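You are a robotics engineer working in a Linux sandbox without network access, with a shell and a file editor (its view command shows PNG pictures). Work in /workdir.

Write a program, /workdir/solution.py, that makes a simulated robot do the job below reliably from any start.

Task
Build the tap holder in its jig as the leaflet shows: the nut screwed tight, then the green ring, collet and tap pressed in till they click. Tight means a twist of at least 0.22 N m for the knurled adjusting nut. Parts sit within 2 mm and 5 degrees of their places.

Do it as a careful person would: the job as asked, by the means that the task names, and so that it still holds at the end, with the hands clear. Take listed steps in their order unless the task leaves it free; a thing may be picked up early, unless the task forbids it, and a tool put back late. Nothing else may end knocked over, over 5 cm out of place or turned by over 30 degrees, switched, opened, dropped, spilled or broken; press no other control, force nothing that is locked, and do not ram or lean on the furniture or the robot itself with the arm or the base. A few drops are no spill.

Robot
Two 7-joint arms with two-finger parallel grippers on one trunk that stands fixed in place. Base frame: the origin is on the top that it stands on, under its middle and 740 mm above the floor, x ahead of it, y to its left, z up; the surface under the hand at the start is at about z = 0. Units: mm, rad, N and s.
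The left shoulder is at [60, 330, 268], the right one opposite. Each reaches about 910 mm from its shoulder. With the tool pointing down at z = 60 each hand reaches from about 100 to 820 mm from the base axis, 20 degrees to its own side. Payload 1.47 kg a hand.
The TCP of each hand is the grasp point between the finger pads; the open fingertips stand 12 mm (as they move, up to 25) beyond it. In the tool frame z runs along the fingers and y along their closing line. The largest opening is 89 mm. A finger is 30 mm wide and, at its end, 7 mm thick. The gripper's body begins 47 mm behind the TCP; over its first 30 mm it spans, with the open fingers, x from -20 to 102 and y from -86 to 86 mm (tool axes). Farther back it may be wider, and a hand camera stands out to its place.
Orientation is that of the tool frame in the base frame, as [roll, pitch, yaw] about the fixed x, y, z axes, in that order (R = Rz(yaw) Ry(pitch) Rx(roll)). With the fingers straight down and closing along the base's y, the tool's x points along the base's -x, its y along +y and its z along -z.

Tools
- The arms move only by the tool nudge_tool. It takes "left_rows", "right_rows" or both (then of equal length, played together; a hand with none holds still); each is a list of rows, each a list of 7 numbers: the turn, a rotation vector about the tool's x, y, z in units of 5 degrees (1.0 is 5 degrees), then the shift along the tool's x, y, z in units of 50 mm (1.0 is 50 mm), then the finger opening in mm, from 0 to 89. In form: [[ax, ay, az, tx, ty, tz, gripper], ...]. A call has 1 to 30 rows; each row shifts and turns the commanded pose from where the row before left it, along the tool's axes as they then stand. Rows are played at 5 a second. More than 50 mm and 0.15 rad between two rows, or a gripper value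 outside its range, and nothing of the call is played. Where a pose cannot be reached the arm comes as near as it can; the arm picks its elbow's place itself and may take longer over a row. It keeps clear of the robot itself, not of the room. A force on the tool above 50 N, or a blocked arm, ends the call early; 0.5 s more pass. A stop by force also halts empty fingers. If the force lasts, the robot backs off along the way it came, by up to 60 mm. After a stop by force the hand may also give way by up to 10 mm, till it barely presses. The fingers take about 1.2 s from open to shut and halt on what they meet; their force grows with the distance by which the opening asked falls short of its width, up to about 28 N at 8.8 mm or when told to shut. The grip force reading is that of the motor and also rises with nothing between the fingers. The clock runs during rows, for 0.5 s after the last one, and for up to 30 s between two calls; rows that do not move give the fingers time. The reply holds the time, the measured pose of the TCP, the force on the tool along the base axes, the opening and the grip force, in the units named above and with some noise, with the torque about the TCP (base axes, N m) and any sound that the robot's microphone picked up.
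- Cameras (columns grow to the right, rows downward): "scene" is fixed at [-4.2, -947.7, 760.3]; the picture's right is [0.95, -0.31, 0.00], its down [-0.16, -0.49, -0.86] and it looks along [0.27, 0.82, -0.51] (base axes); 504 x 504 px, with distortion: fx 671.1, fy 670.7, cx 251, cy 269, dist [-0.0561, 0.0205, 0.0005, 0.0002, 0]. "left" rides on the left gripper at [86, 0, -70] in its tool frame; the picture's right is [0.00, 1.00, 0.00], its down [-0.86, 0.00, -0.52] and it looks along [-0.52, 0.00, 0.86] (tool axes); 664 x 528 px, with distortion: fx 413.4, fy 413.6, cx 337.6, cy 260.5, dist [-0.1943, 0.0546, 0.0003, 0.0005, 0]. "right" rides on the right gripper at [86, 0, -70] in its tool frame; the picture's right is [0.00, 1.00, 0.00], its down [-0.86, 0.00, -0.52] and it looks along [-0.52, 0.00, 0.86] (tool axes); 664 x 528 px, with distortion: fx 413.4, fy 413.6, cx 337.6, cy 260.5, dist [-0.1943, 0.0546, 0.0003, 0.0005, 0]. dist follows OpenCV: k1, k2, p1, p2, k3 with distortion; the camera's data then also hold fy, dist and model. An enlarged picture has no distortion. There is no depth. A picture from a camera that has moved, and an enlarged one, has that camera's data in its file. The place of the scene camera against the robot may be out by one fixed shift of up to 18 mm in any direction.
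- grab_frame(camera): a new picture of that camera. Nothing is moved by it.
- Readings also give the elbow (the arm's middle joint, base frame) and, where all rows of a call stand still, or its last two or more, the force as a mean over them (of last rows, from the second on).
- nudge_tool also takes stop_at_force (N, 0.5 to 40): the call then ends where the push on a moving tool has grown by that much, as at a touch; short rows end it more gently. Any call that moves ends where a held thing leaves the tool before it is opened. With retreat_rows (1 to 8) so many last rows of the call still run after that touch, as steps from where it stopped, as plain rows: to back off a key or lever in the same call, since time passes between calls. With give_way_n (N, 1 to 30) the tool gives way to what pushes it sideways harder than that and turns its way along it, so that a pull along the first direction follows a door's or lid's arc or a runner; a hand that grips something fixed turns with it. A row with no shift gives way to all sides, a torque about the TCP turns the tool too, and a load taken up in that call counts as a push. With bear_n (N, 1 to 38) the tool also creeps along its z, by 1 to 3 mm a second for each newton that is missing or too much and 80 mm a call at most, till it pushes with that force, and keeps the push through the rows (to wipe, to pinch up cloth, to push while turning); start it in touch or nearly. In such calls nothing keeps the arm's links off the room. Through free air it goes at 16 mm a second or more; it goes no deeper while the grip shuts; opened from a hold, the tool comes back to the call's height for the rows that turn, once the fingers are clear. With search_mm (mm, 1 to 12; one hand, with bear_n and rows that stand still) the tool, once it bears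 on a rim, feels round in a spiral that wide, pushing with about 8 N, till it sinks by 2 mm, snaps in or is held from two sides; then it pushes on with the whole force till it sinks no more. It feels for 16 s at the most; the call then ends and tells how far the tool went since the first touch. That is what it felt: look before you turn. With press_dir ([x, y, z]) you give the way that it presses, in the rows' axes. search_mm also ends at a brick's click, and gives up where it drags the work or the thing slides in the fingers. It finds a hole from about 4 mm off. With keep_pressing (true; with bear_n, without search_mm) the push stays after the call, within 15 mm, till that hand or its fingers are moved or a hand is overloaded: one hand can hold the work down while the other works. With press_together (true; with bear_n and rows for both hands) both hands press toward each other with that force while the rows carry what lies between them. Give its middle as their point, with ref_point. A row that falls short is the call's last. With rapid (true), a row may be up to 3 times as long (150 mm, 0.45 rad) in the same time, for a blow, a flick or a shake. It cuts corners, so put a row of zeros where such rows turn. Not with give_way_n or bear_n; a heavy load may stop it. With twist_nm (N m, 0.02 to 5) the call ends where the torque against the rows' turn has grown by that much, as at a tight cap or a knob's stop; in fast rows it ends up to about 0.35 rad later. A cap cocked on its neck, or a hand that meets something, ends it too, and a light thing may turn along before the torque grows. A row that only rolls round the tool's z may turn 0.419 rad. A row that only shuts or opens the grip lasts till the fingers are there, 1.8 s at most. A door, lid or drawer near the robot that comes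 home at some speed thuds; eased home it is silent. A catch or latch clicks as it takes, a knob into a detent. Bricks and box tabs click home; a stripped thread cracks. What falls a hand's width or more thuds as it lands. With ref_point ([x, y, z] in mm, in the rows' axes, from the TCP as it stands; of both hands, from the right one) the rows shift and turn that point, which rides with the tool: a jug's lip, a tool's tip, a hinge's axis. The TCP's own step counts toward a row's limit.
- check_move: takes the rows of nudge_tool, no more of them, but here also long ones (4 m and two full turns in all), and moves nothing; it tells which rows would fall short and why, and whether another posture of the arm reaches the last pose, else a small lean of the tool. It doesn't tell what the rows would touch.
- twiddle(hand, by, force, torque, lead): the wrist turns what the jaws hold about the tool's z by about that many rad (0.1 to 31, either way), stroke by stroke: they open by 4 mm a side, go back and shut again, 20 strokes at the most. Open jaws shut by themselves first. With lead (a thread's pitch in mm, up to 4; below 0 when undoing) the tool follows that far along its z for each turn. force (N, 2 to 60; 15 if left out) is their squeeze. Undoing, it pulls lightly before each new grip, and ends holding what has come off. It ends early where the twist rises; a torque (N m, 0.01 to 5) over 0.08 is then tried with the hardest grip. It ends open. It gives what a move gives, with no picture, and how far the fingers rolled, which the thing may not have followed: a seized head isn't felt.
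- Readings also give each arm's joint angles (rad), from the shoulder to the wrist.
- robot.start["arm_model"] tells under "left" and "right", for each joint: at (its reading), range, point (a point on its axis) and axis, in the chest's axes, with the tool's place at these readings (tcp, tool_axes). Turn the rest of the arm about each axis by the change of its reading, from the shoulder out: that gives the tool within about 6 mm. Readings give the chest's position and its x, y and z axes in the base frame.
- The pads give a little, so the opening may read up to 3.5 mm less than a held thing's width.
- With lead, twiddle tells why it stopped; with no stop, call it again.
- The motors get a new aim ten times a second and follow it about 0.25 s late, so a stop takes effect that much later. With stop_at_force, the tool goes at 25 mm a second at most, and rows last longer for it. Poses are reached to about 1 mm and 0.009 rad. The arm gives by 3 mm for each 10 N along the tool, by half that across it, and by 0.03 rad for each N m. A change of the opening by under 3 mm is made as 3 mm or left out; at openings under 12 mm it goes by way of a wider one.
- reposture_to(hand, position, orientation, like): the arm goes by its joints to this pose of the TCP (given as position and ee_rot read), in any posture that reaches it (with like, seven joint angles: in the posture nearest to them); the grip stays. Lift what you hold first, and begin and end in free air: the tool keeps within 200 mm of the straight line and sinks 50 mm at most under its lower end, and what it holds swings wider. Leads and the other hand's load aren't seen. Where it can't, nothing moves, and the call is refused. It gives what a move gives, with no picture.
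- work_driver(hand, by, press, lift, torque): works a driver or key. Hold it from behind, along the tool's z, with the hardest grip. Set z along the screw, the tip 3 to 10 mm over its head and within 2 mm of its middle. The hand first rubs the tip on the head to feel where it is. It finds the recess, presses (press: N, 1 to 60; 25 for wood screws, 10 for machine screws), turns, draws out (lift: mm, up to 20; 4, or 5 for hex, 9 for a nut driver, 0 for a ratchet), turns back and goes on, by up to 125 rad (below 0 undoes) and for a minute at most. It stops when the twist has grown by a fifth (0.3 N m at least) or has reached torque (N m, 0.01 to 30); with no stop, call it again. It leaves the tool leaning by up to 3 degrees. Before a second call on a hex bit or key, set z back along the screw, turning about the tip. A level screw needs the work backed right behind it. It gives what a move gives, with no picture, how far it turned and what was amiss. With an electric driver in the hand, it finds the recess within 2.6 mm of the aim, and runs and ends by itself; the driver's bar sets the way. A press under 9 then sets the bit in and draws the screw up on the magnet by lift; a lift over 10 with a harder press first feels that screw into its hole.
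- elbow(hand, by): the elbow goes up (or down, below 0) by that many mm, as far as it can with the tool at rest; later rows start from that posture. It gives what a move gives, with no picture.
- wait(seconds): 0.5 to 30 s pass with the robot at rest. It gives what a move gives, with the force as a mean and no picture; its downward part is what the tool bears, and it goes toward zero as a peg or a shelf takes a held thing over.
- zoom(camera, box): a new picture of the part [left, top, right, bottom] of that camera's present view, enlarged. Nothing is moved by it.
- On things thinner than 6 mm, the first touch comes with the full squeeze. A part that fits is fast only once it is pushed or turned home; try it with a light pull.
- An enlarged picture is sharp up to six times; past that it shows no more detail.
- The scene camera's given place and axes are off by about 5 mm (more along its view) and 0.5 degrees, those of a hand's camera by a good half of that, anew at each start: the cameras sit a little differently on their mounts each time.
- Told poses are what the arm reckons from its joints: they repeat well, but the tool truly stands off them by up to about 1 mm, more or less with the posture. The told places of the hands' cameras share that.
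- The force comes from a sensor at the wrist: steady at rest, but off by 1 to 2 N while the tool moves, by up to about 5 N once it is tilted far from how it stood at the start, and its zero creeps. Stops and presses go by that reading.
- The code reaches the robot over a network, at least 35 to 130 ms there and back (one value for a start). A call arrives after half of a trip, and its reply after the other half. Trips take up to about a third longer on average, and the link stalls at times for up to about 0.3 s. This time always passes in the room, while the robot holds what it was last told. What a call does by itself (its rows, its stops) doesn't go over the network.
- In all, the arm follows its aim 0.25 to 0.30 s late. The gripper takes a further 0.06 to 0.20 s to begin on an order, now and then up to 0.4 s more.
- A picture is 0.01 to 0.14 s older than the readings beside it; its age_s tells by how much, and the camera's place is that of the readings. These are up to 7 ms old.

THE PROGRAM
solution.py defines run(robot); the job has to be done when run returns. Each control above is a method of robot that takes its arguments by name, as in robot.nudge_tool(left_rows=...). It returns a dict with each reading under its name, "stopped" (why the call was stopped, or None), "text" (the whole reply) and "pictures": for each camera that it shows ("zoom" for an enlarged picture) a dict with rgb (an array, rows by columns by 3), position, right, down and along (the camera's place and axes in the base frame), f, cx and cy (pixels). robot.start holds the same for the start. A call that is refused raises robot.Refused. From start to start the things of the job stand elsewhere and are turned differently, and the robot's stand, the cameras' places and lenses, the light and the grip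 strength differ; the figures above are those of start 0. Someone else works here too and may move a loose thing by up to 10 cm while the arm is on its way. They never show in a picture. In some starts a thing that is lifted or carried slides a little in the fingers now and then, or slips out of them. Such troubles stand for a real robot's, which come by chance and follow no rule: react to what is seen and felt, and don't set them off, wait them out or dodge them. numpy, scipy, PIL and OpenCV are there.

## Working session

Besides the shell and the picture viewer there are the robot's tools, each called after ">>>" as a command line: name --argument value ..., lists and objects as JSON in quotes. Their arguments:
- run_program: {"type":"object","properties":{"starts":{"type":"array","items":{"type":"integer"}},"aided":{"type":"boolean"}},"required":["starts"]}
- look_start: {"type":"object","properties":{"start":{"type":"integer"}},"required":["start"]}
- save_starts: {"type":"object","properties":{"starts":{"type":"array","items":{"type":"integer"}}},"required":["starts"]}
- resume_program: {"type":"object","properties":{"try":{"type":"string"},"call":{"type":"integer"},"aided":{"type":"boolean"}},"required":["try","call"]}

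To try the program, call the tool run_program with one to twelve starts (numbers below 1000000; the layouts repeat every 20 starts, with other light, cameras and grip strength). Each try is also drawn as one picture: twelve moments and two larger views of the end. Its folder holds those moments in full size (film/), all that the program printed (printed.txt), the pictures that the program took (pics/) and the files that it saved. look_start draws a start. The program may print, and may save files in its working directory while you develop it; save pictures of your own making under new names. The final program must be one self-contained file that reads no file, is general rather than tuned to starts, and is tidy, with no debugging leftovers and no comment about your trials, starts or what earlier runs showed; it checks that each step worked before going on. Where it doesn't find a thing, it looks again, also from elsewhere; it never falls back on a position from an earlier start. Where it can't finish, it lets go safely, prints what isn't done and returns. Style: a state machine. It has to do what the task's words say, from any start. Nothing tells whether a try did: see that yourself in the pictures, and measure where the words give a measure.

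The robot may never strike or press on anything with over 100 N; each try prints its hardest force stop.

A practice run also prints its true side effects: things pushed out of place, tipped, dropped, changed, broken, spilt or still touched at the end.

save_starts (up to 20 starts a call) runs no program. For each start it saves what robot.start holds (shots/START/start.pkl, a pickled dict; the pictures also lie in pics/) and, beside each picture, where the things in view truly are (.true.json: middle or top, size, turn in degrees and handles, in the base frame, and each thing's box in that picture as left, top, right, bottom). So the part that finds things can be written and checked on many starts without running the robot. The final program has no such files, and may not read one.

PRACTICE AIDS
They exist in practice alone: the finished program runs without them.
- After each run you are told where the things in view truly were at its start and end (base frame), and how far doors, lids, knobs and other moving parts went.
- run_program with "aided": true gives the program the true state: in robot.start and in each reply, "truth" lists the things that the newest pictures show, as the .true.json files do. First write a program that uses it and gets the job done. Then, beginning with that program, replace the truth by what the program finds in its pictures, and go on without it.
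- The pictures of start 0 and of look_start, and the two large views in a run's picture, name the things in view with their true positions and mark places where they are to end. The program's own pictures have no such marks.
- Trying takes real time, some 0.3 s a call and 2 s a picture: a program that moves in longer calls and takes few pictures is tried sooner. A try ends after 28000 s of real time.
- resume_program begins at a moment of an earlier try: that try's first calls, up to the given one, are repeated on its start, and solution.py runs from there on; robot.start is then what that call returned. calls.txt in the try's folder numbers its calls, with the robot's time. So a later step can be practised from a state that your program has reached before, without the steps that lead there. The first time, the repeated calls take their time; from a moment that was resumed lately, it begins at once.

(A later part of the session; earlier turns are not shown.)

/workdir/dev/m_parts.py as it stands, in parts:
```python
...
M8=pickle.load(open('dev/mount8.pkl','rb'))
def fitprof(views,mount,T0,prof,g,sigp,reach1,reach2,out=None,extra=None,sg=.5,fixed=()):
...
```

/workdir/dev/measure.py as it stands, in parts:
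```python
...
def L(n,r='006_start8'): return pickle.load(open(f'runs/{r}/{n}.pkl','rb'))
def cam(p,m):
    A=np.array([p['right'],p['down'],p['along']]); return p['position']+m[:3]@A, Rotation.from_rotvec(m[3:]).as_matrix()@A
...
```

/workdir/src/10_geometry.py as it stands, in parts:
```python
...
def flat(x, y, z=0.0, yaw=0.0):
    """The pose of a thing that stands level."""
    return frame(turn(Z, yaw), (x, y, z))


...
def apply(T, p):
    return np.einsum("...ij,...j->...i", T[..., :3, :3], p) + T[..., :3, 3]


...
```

View /workdir/view/a.png

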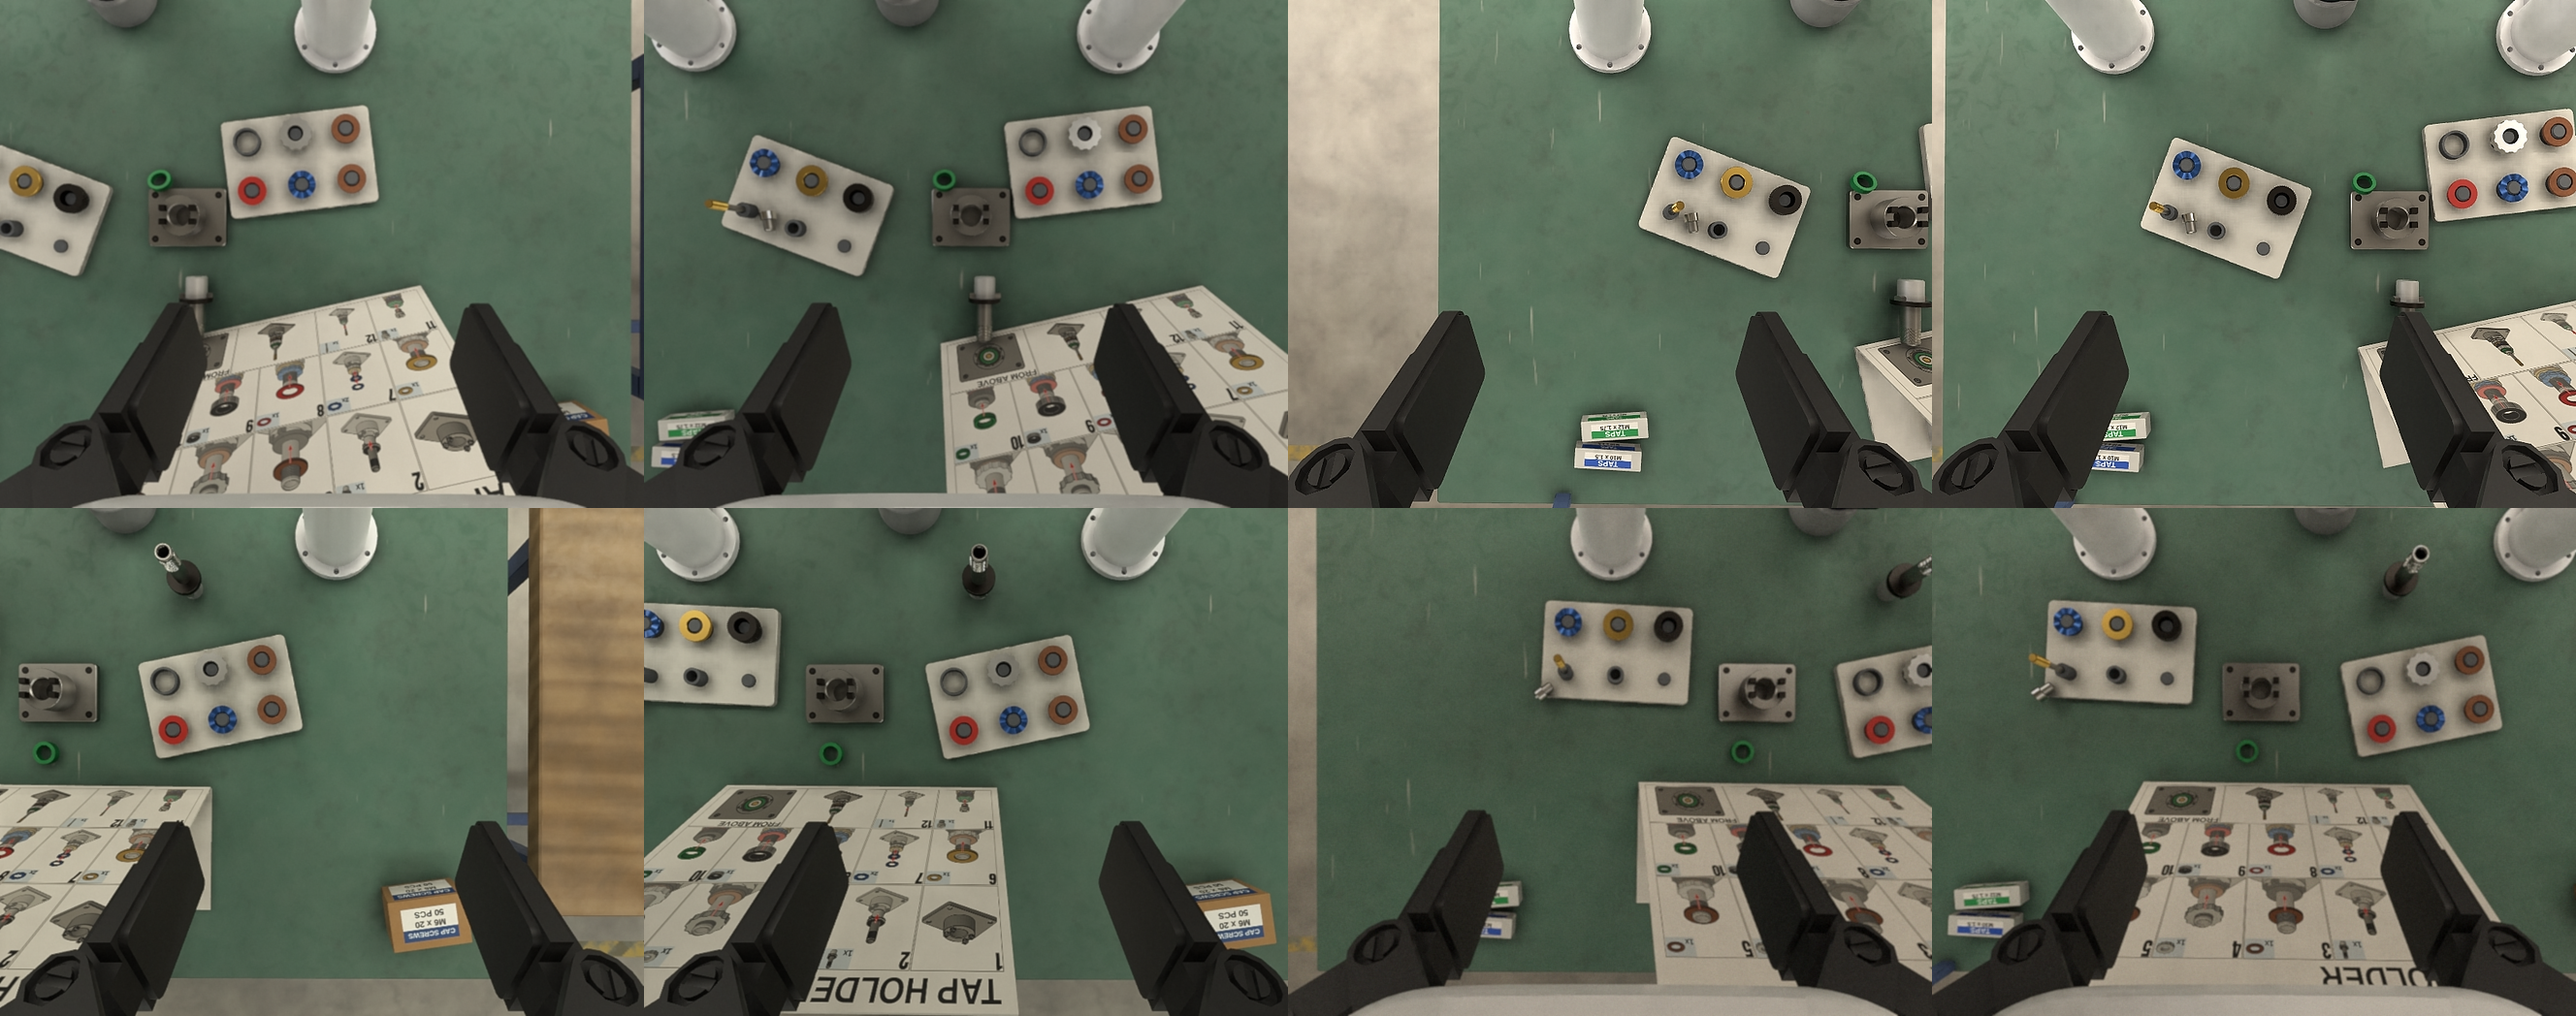

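```bash
cd /workdir; cat > dev/m4.py <<'E'
__name__='x'
exec(open('dev/m_parts.py').read())
M0=pickle.load(open('dev/mount0.pkl','rb')); K=lambda n:L(n,'004_start0')
def ray(p,m,u,v):
    C,A=cam(p,m); return C,np.array([(u-p['cx'])/p['f'],(v-p['cy'])/p['f'],1])@A
def onz(p,m,u,v,z):
    C,d=ray(p,m,u,v); return C+d*(z-C[2])/d[2]
P='[(ri,0),(ro,0),(ro,z1),(ri,z1)]'
B=flat(333.2,-153.2,0,deg(-111))
s=[3,3,1e-3,1e-5,1e-5,1e-5]
fitprof([K('tap_a'),K('collet_a'),K('collet_top')],M0,B@flat(76,38,10),P,dict(ri=5.7,ro=11,z1=22),s,[20,10,6],[20,15,10,6,4,3],sg=2)
fitprof([K('tap_a'),K('collet_a'),K('collet_top'),K('plate_a')],M0,B@flat(0,38,10),P,dict(ri=8.7,ro=13.5,z1=17),s,[20,10,6],[20,15,10,6,4,3],sg=2)
fitprof([K('nut_a'),K('over')][:1],M0,B@flat(-76,38,10),'[(0,0),(ro,0),(ro,z1),(c,z2),(0,z2)]',dict(c=8.7,ro=10.5,z1=3,z2=5),s,[20,10,6],[10,6,4,3],sg=2)
fitprof([L('Ljig3'),L('Rjig2'),L('rboard')],M8[6:],flat(272,185,0,deg(-73))@flat(76,-38,10),P,dict(ri=17,ro=21,z1=10),s,[20,10,6],[15,10,6,4,3],sg=2)
p=K('plate_a'); print('pedestal', np.linalg.norm(onz(p,M0,1655-1328,600-524,10)[:2]-[297.7,-139.9]))
# leaflet corners
p=L('sv_left1','007_start22'); k=2656/2576; z=np.zeros(6)
T=flat(540,-76,0,deg(-91)); Ti=np.linalg.inv(T)
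for u,v in ((997,788),(727,787)): print('corner',apply(Ti,onz(p,z,u*k-664,v*k-524,2)))
for u,v in ((1018,1010),(1006,880)):
    C,d=ray(p,z,u*k-664,v*k-524); C=apply(Ti,C); d=Ti[:3,:3]@d; print('side',C+d*(-210-C[0])/d[0])
p=L('sv_right0','007_start22')
for u,v in ((1638,782),(1657,982)):
    C,d=ray(p,z,u*k-1328,v*k-524); C=apply(Ti,C); d=Ti[:3,:3]@d; print('side',C+d*(210-C[0])/d[0])
print('foot',apply(Ti,onz(p,z,1637*k-1328,903*k-524,1)))
for n,(u,v) in dict(a=(1570,540),b=(1652,540),c=(1790,508),d=(1849,508),e=(1819,535)).items(): print(n,onz(p,z,u*k-1328,v*k-524,0))
E
python3 dev/m4.py | grep -v median
```

```text
[ 342.36 -238.45   10.  ] [ 0.  0. -0.] [ 0.1   0.07  0.24 -0.   -0.19 -0.28] {'ri': 5.56, 'ro': 11.02, 'z1': 21.37}
[ 367.94 -166.72   10.  ] [ 0. -0. -0.] [ 0.03  0.17  0.33  0.08 -0.13 -0.31  0.02 -0.13] {'ri': 8.59, 'ro': 13.04, 'z1': 14.98}
[396.65 -93.89  10.  ] [-0.  0.  0.] [-0.    0.02] {'c': 8.49, 'ro': 10.49, 'z1': 2.95, 'z2': 4.97}
[258.4  103.27  10.  ] [-0. -0. -0.] [ 0.41  0.1   0.22 -0.23  0.23  0.35] {'ri': 17.69, 'ro': 21.32, 'z1': 10.74}
pedestal 16.952082231996048
corner [-211.81  -98.95    2.  ]
corner [213.98 -92.24   2.  ]
side [-210.     39.15  279.88]
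side [-210.    -19.06  179.73]
side [210.   -96.54 -26.91]
side [210.    47.33 250.93]
foot [209.78  92.4    1.  ]
a [  56.39 -394.      0.  ]
b [  56.13 -264.68    0.  ]
c [  5.29 -47.13   0.  ]
d [ 5.09 45.95  0.  ]
e [47.71 -1.26  0.  ]
```

```bash
cd /workdir && ls -la . src dev runs && cat src/00_head.py src/10_geometry.py
```

```text
.:
total 48
drwxr-xr-x  9 agent agent 4096 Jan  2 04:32 .
drwxr-xr-x 22 root  root  4096 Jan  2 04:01 ..
drwxr-xr-x  2 agent agent 4096 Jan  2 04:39 dev
drwxr-xr-x  2 agent agent 4096 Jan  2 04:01 pics
drwxr-xr-x 11 agent agent 4096 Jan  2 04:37 runs
drwxr-xr-x 22 agent agent 4096 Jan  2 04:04 shots
-rw-r--r--  1 agent agent 7971 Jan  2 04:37 solution.py
drwxr-xr-x  2 agent agent 4096 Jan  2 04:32 src
drwxr-xr-x  3 agent agent 4096 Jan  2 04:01 start0
-rw-r--r--  1 agent agent  286 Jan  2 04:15 tools_truth.py
drwxr-xr-x  2 agent agent 4096 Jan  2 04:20 view

dev:
total 92
drwxr-xr-x 2 agent agent 4096 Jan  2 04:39 .
drwxr-xr-x 9 agent agent 4096 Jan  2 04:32 ..
-rw-r--r-- 1 agent agent  719 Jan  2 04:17 e1.py
-rw-r--r-- 1 agent agent 1005 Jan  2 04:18 e2.py
-rw-r--r-- 1 agent agent 1880 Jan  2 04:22 e3.py
-rw-r--r-- 1 agent agent 1575 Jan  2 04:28 e4.py
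-rw-r--r-- 1 agent agent  554 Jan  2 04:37 e5.py
-rw-r--r-- 1 agent agent 3133 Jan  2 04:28 kin.py
-rw-r--r-- 1 agent agent 3186 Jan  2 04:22 lib0.py
-rw-r--r-- 1 agent agent 1098 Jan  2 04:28 lib1.py
-rw-r--r-- 1 agent agent 1715 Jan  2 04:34 m2.py
-rw-r--r-- 1 agent agent 1511 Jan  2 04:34 m3.py
-rw-r--r-- 1 agent agent 1773 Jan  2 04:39 m4.py
-rw-r--r-- 1 agent agent 2069 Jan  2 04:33 m_jig.py
-rw-r--r-- 1 agent agent  621 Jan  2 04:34 m_jig0.py
-rw-r--r-- 1 agent agent 1640 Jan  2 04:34 m_parts.py
-rw-r--r-- 1 agent agent 3367 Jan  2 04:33 measure.py
-rw-r--r-- 1 agent agent  302 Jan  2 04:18 mont.py
-rw-r--r-- 1 agent agent  196 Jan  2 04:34 mount0.pkl
-rw-r--r-- 1 agent agent  244 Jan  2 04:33 mount8.pkl
-rw-r--r-- 1 agent agent  927 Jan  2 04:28 t1.py
-rw-r--r-- 1 agent agent 1455 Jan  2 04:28 t2.py
-rw-r--r-- 1 agent agent  684 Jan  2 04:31 t3.py

runs:
total 44
drwxr-xr-x 11 agent agent 4096 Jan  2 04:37 .
drwxr-xr-x  9 agent agent 4096 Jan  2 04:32 ..
drwxr-xr-x  3 agent agent 4096 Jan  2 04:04 002_start1
drwxr-xr-x  4 agent agent 4096 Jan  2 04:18 003_start0
drwxr-xr-x  4 agent agent 4096 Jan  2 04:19 004_start0
drwxr-xr-x  4 agent agent 4096 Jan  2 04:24 005_start8
drwxr-xr-x  4 agent agent 4096 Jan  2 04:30 006_start8
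drwxr-xr-x  4 agent agent 4096 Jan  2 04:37 007_start20
drwxr-xr-x  4 agent agent 4096 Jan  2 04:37 007_start21
drwxr-xr-x  4 agent agent 4096 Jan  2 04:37 007_start22
drwxr-xr-x  4 agent agent 4096 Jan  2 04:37 007_start23

src:
total 20
drwxr-xr-x 2 agent agent 4096 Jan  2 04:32 .
drwxr-xr-x 9 agent agent 4096 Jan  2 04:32 ..
-rw-r--r-- 1 agent agent  200 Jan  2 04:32 00_head.py
-rw-r--r-- 1 agent agent 5947 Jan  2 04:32 10_geometry.py
"""Builds the tap holder in its jig. Lengths are in mm, angles in rad, forces in N."""

from dataclasses import dataclass

import cv2
import numpy as np
from scipy.spatial.transform import Rotation


# ---------------------------------------------------------------- geometry

X, Y, Z = np.eye(3)
deg = np.radians


def unit(v):
    v = np.asarray(v, float)
    return v / np.maximum(np.linalg.norm(v, axis=-1, keepdims=True), 1e-9)


def turn(axis, angle):
    return Rotation.from_rotvec(np.multiply.outer(angle, axis)).as_matrix()


def frame(R=np.eye(3), p=(0, 0, 0)):
    T = np.zeros(np.shape(p)[:-1] + (4, 4))
    T[..., :3, :3], T[..., :3, 3], T[..., 3, 3] = R, p, 1
    return T


def flat(x, y, z=0.0, yaw=0.0):
    """The pose of a thing that stands level."""
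    return frame(turn(Z, yaw), (x, y, z))


def shifted(T, by):
    return frame(T[:3, :3], T[:3, 3] + by)


def apply(T, p):
    return np.einsum("...ij,...j->...i", T[..., :3, :3], p) + T[..., :3, 3]


def wrap(angle, period=2 * np.pi):
    return (angle + period / 2) % period - period / 2


def heading(v):
    return np.arctan2(v[1], v[0])


def level(angle):
    return np.array([np.cos(angle), np.sin(angle), 0.0])


def angle_between(u, v):
    return np.arccos(np.clip(unit(u) @ unit(v), -1, 1))


def swing(u, v):
    """The shortest rotation that takes direction u to direction v."""
    return Rotation.align_vectors([v], [u])[0].as_matrix()


def rotation_between(A, B):
    """The rotation vector, in A's axes, that takes pose A's axes to pose B's."""
    return Rotation.from_matrix(A[:3, :3].T @ B[:3, :3]).as_rotvec()


def grid(*axes):
    return np.stack([g.ravel() for g in np.meshgrid(*axes, indexing="ij")], -1)


def span(low, high, step):
    return np.linspace(low, high, int(np.ceil((high - low) / step)) + 1)


class Turned:
    """A solid of revolution round an upright axis; the profile is a closed list of (r, z)."""

    def __init__(self, profile, at=(0, 0)):
        self.profile, self.at = np.array(profile, float), np.array([*at, 0.0])
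        self.low = self.profile[:, 1].min() - 1
        corners = (self.profile - (0, self.low)) * 10
        self.table = np.zeros((int(corners[:, 1].max()) + 10, int(corners[:, 0].max()) + 10), np.uint8)
        cv2.fillPoly(self.table, [corners.round().astype(np.int32)], 1)
        self.table = cv2.erode(self.table, np.ones((3, 3), np.uint8)).astype(bool)

    def contains(self, p):
        r = np.hypot(p[..., 0] - self.at[0], p[..., 1] - self.at[1])
        rows, columns = self.table.shape
        row = np.clip((p[..., 2] - self.low) * 10 + 0.5, 0, rows - 1).astype(int)
        return self.table[row, np.minimum(r * 10 + 0.5, columns - 1).astype(int)]

    def edges(self, eye, step):
        """Points and tangents of the rims, and of the sides as they show from the eye."""
        away, bearing = np.hypot(*(eye - self.at)[:2]), heading(eye - self.at)
        for (r, z), (r2, z2) in zip(self.profile, np.roll(self.profile, -1, 0)):
            if r > 0:
                a = span(0, 2 * np.pi, step / r)[1:]
                yield (self.at + np.c_[r * np.cos(a), r * np.sin(a), z + 0 * a],
                       np.c_[-np.sin(a), np.cos(a), 0 * a])
            if r == r2 and 0 < r < away and z2 > z + 2:
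                for side in (1, -1):
                    foot = self.at + r * level(bearing + side * np.arccos(r / away))
                    yield segment(foot + z * Z, foot + z2 * Z, step)

    def surface(self, step):
        for a, b in zip(self.profile, np.roll(self.profile, -1, 0)):
            for r, z in a + np.outer(span(0, 1, step / np.linalg.norm(b - a))[:-1], b - a):
                t = span(0, 2 * np.pi, step / max(r, 0.1))[1:]
                yield self.at + np.c_[r * np.cos(t), r * np.sin(t), z + 0 * t]


class Box:
    """A block along its frame's axes; `blunt` mm of its upright corners are rounded off."""

    def __init__(self, x, y, z, blunt=0.0):
        self.low, self.high = np.sort([x, y, z]).T.astype(float)
        self.blunt = blunt

    def distance(self, p):
        over = np.maximum(self.low - p, p - self.high)
        return np.linalg.norm(np.maximum(over, 0), axis=-1) + np.minimum(over.max(-1), 0)

    def contains(self, p):
        return ((p > self.low + 0.15) & (p < self.high - 0.15)).all(-1)

    def corners(self):
        return grid(*zip(self.low, self.high))

    def edges(self, eye, step):
        corners = self.corners()
        for i in range(8):
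            for bit, axis in ((4, X), (2, Y), (1, Z)):
                if not i & bit and not (bit == 1 and self.blunt):
                    yield segment(corners[i] + axis * self.blunt, corners[i | bit] - axis * self.blunt, step)

    def surface(self, step):
        p = grid(*(span(a, b, step) for a, b in zip(self.low, self.high)))
        yield p[((p == self.low) | (p == self.high)).any(1)]


def segment(a, b, step):
    count = max(int(np.linalg.norm(b - a) / step), 1)
    return a + np.outer((np.arange(count) + 0.5) / count, b - a), np.tile(unit(b - a), (count, 1))


class Shape:
    """A rigid thing made of solids."""

    def __init__(self, *solids):
        self.solids, self.clouds = solids, {}

    def cloud(self, step=2.0):
        if step not in self.clouds:
            self.clouds[step] = np.vstack([p for s in self.solids for p in s.surface(step)])
        return self.clouds[step]

    def hides(self, points, eye):
        """Whether the shape stands between each point and the eye."""
        steps = np.cumsum(np.linspace(0.3, 4, 70))
        path = points[:, None] + unit(eye - points)[:, None] * steps[:, None]
        return np.any([s.contains(path).any(1) for s in self.solids], 0)

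    def edges(self, eye, step):
        points, tangents = map(np.vstack, zip(*(e for s in self.solids for e in s.edges(eye, step))))
        seen = ~self.hides(points, eye)
        return points[seen], tangents[seen]


def rod(radius, low, high, at=(0, 0)):
    return Turned([(0, low), (radius, low), (radius, high), (0, high)], at)


def tube(outer, inner, low, high, at=(0, 0)):
    return Turned([(inner, low), (outer, low), (outer, high), (inner, high)], at)
```

```bash
cd /workdir && cat dev/kin.py dev/lib0.py dev/lib1.py && cat solution.py && cat tools_truth.py
```

```text
import numpy as np
from scipy.spatial.transform import Rotation as Rot
def unit(v):
    v = np.asarray(v, float)
    return v / np.linalg.norm(v, axis=-1, keepdims=True)
def turn(axis, angle):
    return Rot.from_rotvec(np.multiply.outer(angle, axis)).as_matrix()
def frame(R, p):
    T = np.zeros(np.shape(p)[:-1] + (4, 4))
    T[..., :3, :3], T[..., :3, 3], T[..., 3, 3] = R, p, 1
    return T
def apply(T, p):
    return np.einsum('...ij,...j->...i', T[..., :3, :3], p) + T[..., :3, 3]
def wrap(a): return (a + np.pi) % (2 * np.pi) - np.pi
def angle_about(axis, u, v):
    return np.arctan2(np.cross(u, v) @ axis, (u * v).sum(-1) - (u @ axis) * (v @ axis))
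def two_turns(a, b, u, v, sign):
    """turn(a, s) turn(b, t) u = v, a square to b"""
    ka, kb = v @ a, u @ b
    with np.errstate(invalid='ignore'):
        kc = sign * np.sqrt((u * u).sum(-1) - ka ** 2 - kb ** 2)
    w = ka[:, None] * a + kb[:, None] * b + kc[:, None] * np.cross(a, b)
    return angle_about(a, w, v), angle_about(b, u, w)
class Arm:
    def __init__(self, model, chest):
        self.at = np.array(model['at']); self.range = np.array(model['range'])
        self.point = np.array(model['point']) + chest; self.axis = unit(model['axis'])
        self.home = frame(Rot.from_matrix(np.array(model['tool_axes']).T).as_matrix(), np.array(model['tcp']) + chest)
    def joint(self, i, angle):
        R = turn(self.axis[i], angle)
        return frame(R, self.point[i] - R @ self.point[i])
    def links(self, q):
        T, out = np.eye(4), []
        for i in range(7):
            T = T @ self.joint(i, q[..., i] - self.at[i]); out.append(T)
        return out
    def tool(self, q): return self.links(q)[-1] @ self.home
    def postures(self, T, step=0.1):
        ax, S, E, W = self.axis, self.point[1], self.point[3], self.point[4]
        grid = np.arange(self.range[6, 0] + .1, self.range[6, 1] - .1, step) - self.at[6]
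        t7, s4, s5, s1 = (g.ravel() for g in np.meshgrid(grid, [1, -1], [1, -1], [1, -1]))
        G = T @ np.linalg.inv(self.home) @ self.joint(6, -t7)
        reach = np.linalg.norm(apply(G, W) - S, axis=1)
        upper, fore = np.linalg.norm(S - E), np.linalg.norm(W - E)
        cos = (upper ** 2 + fore ** 2 - reach ** 2) / (2 * upper * fore)
        t4 = angle_about(ax[3], W - E, S - E) + s4 * np.arccos(np.clip(cos, -1, 1))
        t5, t6 = two_turns(ax[4], ax[5], apply(np.linalg.inv(G), S) - W, apply(self.joint(3, -t4), S) - W, s5)
        ok = (abs(cos) < 0.995) & np.isfinite(t5)
        if not ok.any(): return np.zeros((0,7))
        G, t4, t5, t6, t7, s1 = (a[ok] for a in (G, t4, t5, t6, t7, s1))
        R = (G @ self.joint(5, -t6) @ self.joint(4, -t5) @ self.joint(3, -t4))[:, :3, :3]
        t1, t2 = np.nan_to_num(two_turns(ax[0], ax[1], np.tile(ax[2], (len(R), 1)), R @ ax[2], s1))
        rest = turn(ax[1], -t2) @ turn(ax[0], -t1) @ R
        t3 = angle_about(ax[2], ax[1], rest @ ax[1])
        q = np.stack([t1, t2, t3, t4, t5, t6, t7], 1) + self.at
        mid = self.range.mean(1)
        q = wrap(q - mid) + mid
        return q[((q > self.range[:, 0] + .08) & (q < self.range[:, 1] - .08)).all(1)]
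import numpy as np, pickle, time
from scipy.spatial.transform import Rotation as Rot
from PIL import Image
np.set_printoptions(precision=2, suppress=True, linewidth=200)
def Rz(a): return Rot.from_euler('z',a).as_matrix()
def Ry(a): return Rot.from_euler('y',a).as_matrix()
def Rx(a): return Rot.from_euler('x',a).as_matrix()
D0=np.diag([-1.,1.,-1.])
def down(yaw=0.,pitch=0.): return Rz(yaw)@Ry(-pitch)@D0
CAMP=np.array([86.,0,-70]); CAMA=np.array([-.5165,0,.8563])
class Rig:
    def __init__(s,robot):
        s.r=robot; s.last=robot.start; s.grip={'left':89,'right':89}; s.n=0
    def pose(s,h):
        return np.array(s.last[h+'_position'],float),Rot.from_euler('xyz',s.last[h+'_ee_rot']).as_matrix()
    def rows(s,p0,R0,p1,R1,g,step=40.,ang=.14):
        rv=Rot.from_matrix(R0.T@R1).as_rotvec()
        n=int(max(1,np.ceil(np.linalg.norm(p1-p0)/step),np.ceil(np.linalg.norm(rv)/ang)))
        out=[];R=R0
        for i in range(n):
            out.append([*(rv/n/np.radians(5)),*(R.T@(p1-p0)/n/50),g]); R=R@Rot.from_rotvec(rv/n).as_matrix()
        return [[float(x) for x in r] for r in out]
    def call(s,name,**k):
        r=getattr(s.r,name)(**k)
        if 'clock' in r and 'left_position' in r: s.last=r
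        return r
    def go(s,h,p,R=None,g=None,step=40.,ang=.14,tail=0,**k):
        p0,R0=s.pose(h); R=R0 if R is None else R
        if g is not None: s.grip[h]=g
        rows=s.rows(p0,R0,np.array(p,float),R,s.grip[h],step,ang)+[[0,0,0,0,0,0,s.grip[h]]]*tail
        while rows:
            r=s.call('nudge_tool',**{h+'_rows':rows[:30]},**k); rows=rows[30:]
            if r['stopped']: print('STOP',r['stopped']); break
        p1,R1=s.pose(h)
        print('go',h,np.array(p,float),'err',p1-p,np.degrees(Rot.from_matrix(R1@R.T).as_rotvec()),'F',r[h+'_wrist_force'],'w',r[h+'_grip_width'],'t',r['clock'])
        return r
    def aim(s,h,target,dist,R):
        p=np.array(target)-R@(CAMP+CAMA*dist)
        return s.go(h,p,R)
    def save(s,name,pic):
        pic=dict(pic); pic['state']={k:v for k,v in s.last.items() if k not in ('pictures','text')}
        Image.fromarray(pic['rgb']).save(name+'.png'); pickle.dump(pic,open(name+'.pkl','wb'))
    def shot(s,cam,name):
        r=s.call('grab_frame',camera=cam); pic=r['pictures'][cam]; s.save(name,pic); return pic
    def zoom(s,cam,box,name):
        r=s.call('zoom',camera=cam,box=[int(b) for b in box]); pic=r['pictures']['zoom']; s.save(name,pic); return pic
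def proj(pic,P):
    d=np.array(P,float)-pic['position']; z=d@pic['along']; x=d@pic['right']/z; y=d@pic['down']/z
    if 'dist' in pic and pic['dist'] is not None:
        k1,k2,p1,p2,k3=pic['dist']; r2=x*x+y*y; s=1+k1*r2+k2*r2*r2+k3*r2**3
        x,y=x*s+2*p1*x*y+p2*(r2+2*x*x),y*s+p1*(r2+2*y*y)+2*p2*x*y
    return np.stack([pic['cx']+pic['f']*x,pic['cy']+pic.get('fy',pic['f'])*y],-1)
def close(g,h,P,dist,R,name,half=45):
    g.aim(h,P,dist,R)
    p,R=g.pose(h)
    c=g.r.start['pictures'][h]
    w=half*c['f']/dist
    return g.zoom(h,[c['cx']-w*1.257,c['cy']-w,c['cx']+w*1.257,c['cy']+w],name)
def things(robot,name):
    T=robot.start['truth']
    if isinstance(T,dict): T=T.get('things',T)
    return [t for t in T if t['name']==name]
def best_q(A,p,R):
    q=A.postures(frame(R,np.array(p,float)),.05)
    if not len(q): return None
    el=apply(A.links(q)[3],A.point[3])
    c=q[:,2]**2+.3*q[:,4]**2+.3*q[:,0]**2+(570-el[:,2])/100
    return q[np.argmin(c)]
def jump(g,h,p,R):
    A=Arm(g.r.start['arm_model'][h],np.array(g.r.start['chest position']))
    q=best_q(A,p,R); t=time.time(); c0=g.last['clock']
    try:
        r=g.call('reposture_to',hand=h,position=[float(x) for x in p],orientation=[float(x) for x in Rot.from_matrix(R).as_euler('xyz')],like=[float(x) for x in q])
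    except g.r.Refused as e:
        print('REFUSED',h,p,q,e); return None
    p1,R1=g.pose(h)
    print('jump',h,np.array(p,float),'err',p1-p,np.degrees(Rot.from_matrix(R1@R.T).as_rotvec()),'q',q,np.array(r[h+'_joint angles'])-q,'dt %.1f real %.1f'%(r['clock']-c0,time.time()-t),r['stopped'] or '')
    return r
def peek(g,h,P,dist,R,name,half=45):
    if jump(g,h,np.array(P)-R@(CAMP+CAMA*dist),R) is None: return
    c=g.r.start['pictures'][h]
    w=half*c['f']/dist
    return g.zoom(h,[c['cx']-w*1.257,c['cy']-w,c['cx']+w*1.257,c['cy']+w],name)
import numpy as np, pickle, time
from scipy.spatial.transform import Rotation as Rot
from PIL import Image
np.set_printoptions(precision=2, suppress=True, linewidth=200)
def Rz(a): return Rot.from_euler('z',a).as_matrix()
def Ry(a): return Rot.from_euler('y',a).as_matrix()
def Rx(a): return Rot.from_euler('x',a).as_matrix()
D0=np.diag([-1.,1.,-1.])
def down(yaw=0.,pitch=0.): return Rz(yaw)@Ry(-pitch)@D0
CAMP=np.array([86.,0,-70]); CAMA=np.array([-.5165,0,.8563])
class Rig:
    def __init__(s,robot):
        s.r=robot; s.last=robot.start; s.grip={'left':89,'right':89}; s.n=0
    def pose(s,h):
        return np.array(s.last[h+'_position'],float),Rot.from_euler('xyz',s.last[h+'_ee_rot']).as_matrix()
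    def rows(s,p0,R0,p1,R1,g,step=40.,ang=.14):
        rv=Rot.from_matrix(R0.T@R1).as_rotvec()
        n=int(max(1,np.ceil(np.linalg.norm(p1-p0)/step),np.ceil(np.linalg.norm(rv)/ang)))
        out=[];R=R0
        for i in range(n):
            out.append([*(rv/n/np.radians(5)),*(R.T@(p1-p0)/n/50),g]); R=R@Rot.from_rotvec(rv/n).as_matrix()
        return [[float(x) for x in r] for r in out]
    def call(s,name,**k):
        r=getattr(s.r,name)(**k)
        if 'clock' in r and 'left_position' in r: s.last=r
        return r
    def go(s,h,p,R=None,g=None,step=40.,ang=.14,tail=0,**k):
        p0,R0=s.pose(h); R=R0 if R is None else R
        if g is not None: s.grip[h]=g
        rows=s.rows(p0,R0,np.array(p,float),R,s.grip[h],step,ang)+[[0,0,0,0,0,0,s.grip[h]]]*tail
        while rows:
            r=s.call('nudge_tool',**{h+'_rows':rows[:30]},**k); rows=rows[30:]
            if r['stopped']: print('STOP',r['stopped']); break
        p1,R1=s.pose(h)
        print('go',h,np.array(p,float),'err',p1-p,np.degrees(Rot.from_matrix(R1@R.T).as_rotvec()),'F',r[h+'_wrist_force'],'w',r[h+'_grip_width'],'t',r['clock'])
        return r
    def aim(s,h,target,dist,R):
        p=np.array(target)-R@(CAMP+CAMA*dist)
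        return s.go(h,p,R)
    def save(s,name,pic):
        pic=dict(pic); pic['state']={k:v for k,v in s.last.items() if k not in ('pictures','text')}
        Image.fromarray(pic['rgb']).save(name+'.png'); pickle.dump(pic,open(name+'.pkl','wb'))
    def shot(s,cam,name):
        r=s.call('grab_frame',camera=cam); pic=r['pictures'][cam]; s.save(name,pic); return pic
    def zoom(s,cam,box,name):
        r=s.call('zoom',camera=cam,box=[int(b) for b in box]); pic=r['pictures']['zoom']; s.save(name,pic); return pic
def proj(pic,P):
    d=np.array(P,float)-pic['position']; z=d@pic['along']; x=d@pic['right']/z; y=d@pic['down']/z
    if 'dist' in pic and pic['dist'] is not None:
        k1,k2,p1,p2,k3=pic['dist']; r2=x*x+y*y; s=1+k1*r2+k2*r2*r2+k3*r2**3
        x,y=x*s+2*p1*x*y+p2*(r2+2*x*x),y*s+p1*(r2+2*y*y)+2*p2*x*y
    return np.stack([pic['cx']+pic['f']*x,pic['cy']+pic.get('fy',pic['f'])*y],-1)
def close(g,h,P,dist,R,name,half=45):
    g.aim(h,P,dist,R)
    p,R=g.pose(h)
    c=g.r.start['pictures'][h]
    w=half*c['f']/dist
    return g.zoom(h,[c['cx']-w*1.257,c['cy']-w,c['cx']+w*1.257,c['cy']+w],name)
def things(robot,name):
    T=robot.start['truth']
    if isinstance(T,dict): T=T.get('things',T)
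    return [t for t in T if t['name']==name]
import numpy as np
from scipy.spatial.transform import Rotation as Rot
def unit(v):
    v = np.asarray(v, float)
    return v / np.linalg.norm(v, axis=-1, keepdims=True)
def turn(axis, angle):
    return Rot.from_rotvec(np.multiply.outer(angle, axis)).as_matrix()
def frame(R, p):
    T = np.zeros(np.shape(p)[:-1] + (4, 4))
    T[..., :3, :3], T[..., :3, 3], T[..., 3, 3] = R, p, 1
    return T
def apply(T, p):
    return np.einsum('...ij,...j->...i', T[..., :3, :3], p) + T[..., :3, 3]
def wrap(a): return (a + np.pi) % (2 * np.pi) - np.pi
def angle_about(axis, u, v):
    return np.arctan2(np.cross(u, v) @ axis, (u * v).sum(-1) - (u @ axis) * (v @ axis))
def two_turns(a, b, u, v, sign):
    """turn(a, s) turn(b, t) u = v, a square to b"""
    ka, kb = v @ a, u @ b
    with np.errstate(invalid='ignore'):
        kc = sign * np.sqrt((u * u).sum(-1) - ka ** 2 - kb ** 2)
    w = ka[:, None] * a + kb[:, None] * b + kc[:, None] * np.cross(a, b)
    return angle_about(a, w, v), angle_about(b, u, w)
class Arm:
    def __init__(self, model, chest):
        self.at = np.array(model['at']); self.range = np.array(model['range'])
        self.point = np.array(model['point']) + chest; self.axis = unit(model['axis'])
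        self.home = frame(Rot.from_matrix(np.array(model['tool_axes']).T).as_matrix(), np.array(model['tcp']) + chest)
    def joint(self, i, angle):
        R = turn(self.axis[i], angle)
        return frame(R, self.point[i] - R @ self.point[i])
    def links(self, q):
        T, out = np.eye(4), []
        for i in range(7):
            T = T @ self.joint(i, q[..., i] - self.at[i]); out.append(T)
        return out
    def tool(self, q): return self.links(q)[-1] @ self.home
    def postures(self, T, step=0.1):
        ax, S, E, W = self.axis, self.point[1], self.point[3], self.point[4]
        grid = np.arange(self.range[6, 0] + .1, self.range[6, 1] - .1, step) - self.at[6]
        t7, s4, s5, s1 = (g.ravel() for g in np.meshgrid(grid, [1, -1], [1, -1], [1, -1]))
        G = T @ np.linalg.inv(self.home) @ self.joint(6, -t7)
        reach = np.linalg.norm(apply(G, W) - S, axis=1)
        upper, fore = np.linalg.norm(S - E), np.linalg.norm(W - E)
        cos = (upper ** 2 + fore ** 2 - reach ** 2) / (2 * upper * fore)
        t4 = angle_about(ax[3], W - E, S - E) + s4 * np.arccos(np.clip(cos, -1, 1))
        t5, t6 = two_turns(ax[4], ax[5], apply(np.linalg.inv(G), S) - W, apply(self.joint(3, -t4), S) - W, s5)
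        ok = (abs(cos) < 0.995) & np.isfinite(t5)
        if not ok.any(): return np.zeros((0,7))
        G, t4, t5, t6, t7, s1 = (a[ok] for a in (G, t4, t5, t6, t7, s1))
        R = (G @ self.joint(5, -t6) @ self.joint(4, -t5) @ self.joint(3, -t4))[:, :3, :3]
        t1, t2 = np.nan_to_num(two_turns(ax[0], ax[1], np.tile(ax[2], (len(R), 1)), R @ ax[2], s1))
        rest = turn(ax[1], -t2) @ turn(ax[0], -t1) @ R
        t3 = angle_about(ax[2], ax[1], rest @ ax[1])
        q = np.stack([t1, t2, t3, t4, t5, t6, t7], 1) + self.at
        mid = self.range.mean(1)
        q = wrap(q - mid) + mid
        return q[((q > self.range[:, 0] + .08) & (q < self.range[:, 1] - .08)).all(1)]
def best_q(A,p,R):
    q=A.postures(frame(R,np.array(p,float)),.05)
    if not len(q): return None
    el=apply(A.links(q)[3],A.point[3])
    c=q[:,2]**2+.3*q[:,4]**2+.3*q[:,0]**2+(570-el[:,2])/100
    return q[np.argmin(c)]
def jump(g,h,p,R):
    A=Arm(g.r.start['arm_model'][h],np.array(g.r.start['chest position']))
    q=best_q(A,p,R); t=time.time(); c0=g.last['clock']
    try:
        r=g.call('reposture_to',hand=h,position=[float(x) for x in p],orientation=[float(x) for x in Rot.from_matrix(R).as_euler('xyz')],like=[float(x) for x in q])
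    except g.r.Refused as e:
        print('REFUSED',h,p,q,e); return None
    p1,R1=g.pose(h)
    print('jump',h,np.array(p,float),'err',p1-p,np.degrees(Rot.from_matrix(R1@R.T).as_rotvec()),'q',q,np.array(r[h+'_joint angles'])-q,'dt %.1f real %.1f'%(r['clock']-c0,time.time()-t),r['stopped'] or '')
    return r
def peek(g,h,P,dist,R,name,half=45):
    if jump(g,h,np.array(P)-R@(CAMP+CAMA*dist),R) is None: return
    c=g.r.start['pictures'][h]
    w=half*c['f']/dist
    return g.zoom(h,[c['cx']-w*1.257,c['cy']-w,c['cx']+w*1.257,c['cy']+w],name)
def run(robot):
    g=Rig(robot)
    d=np.radians
    V=down(0,d(-31))
    for h,o,s in (('left','right',1),('right','left',-1)):
        p,R=g.pose(o); g.go(o,[p[0],p[1],420])
        jump(g,o,[150,-680*s,400],down(d(180)))
        p,R=g.pose(h); g.go(h,[p[0],p[1],420])
        for k,y in enumerate((320,100)):
            if jump(g,h,np.array([400,y*s,520])-V@CAMP,V): 
                z=g.zoom(h,[0,0,664,528],'sv_%s%d'%(h,k)); print({a:b for a,b in z.items() if a!='rgb'},z['rgb'].shape)
    pickle.dump(robot.start['truth'],open('truth.pkl','wb'))
import json,glob
def truth(s):
    seen={}
    for c in ('scene','left','right'):
        for t in json.load(open(f'shots/{s}/pics/000_{c}.true.json'))['things']:
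            t=dict(t); t.pop('box',None)
            seen[(t['name'],tuple(t['centre']))]=t
    return list(seen.values())
```

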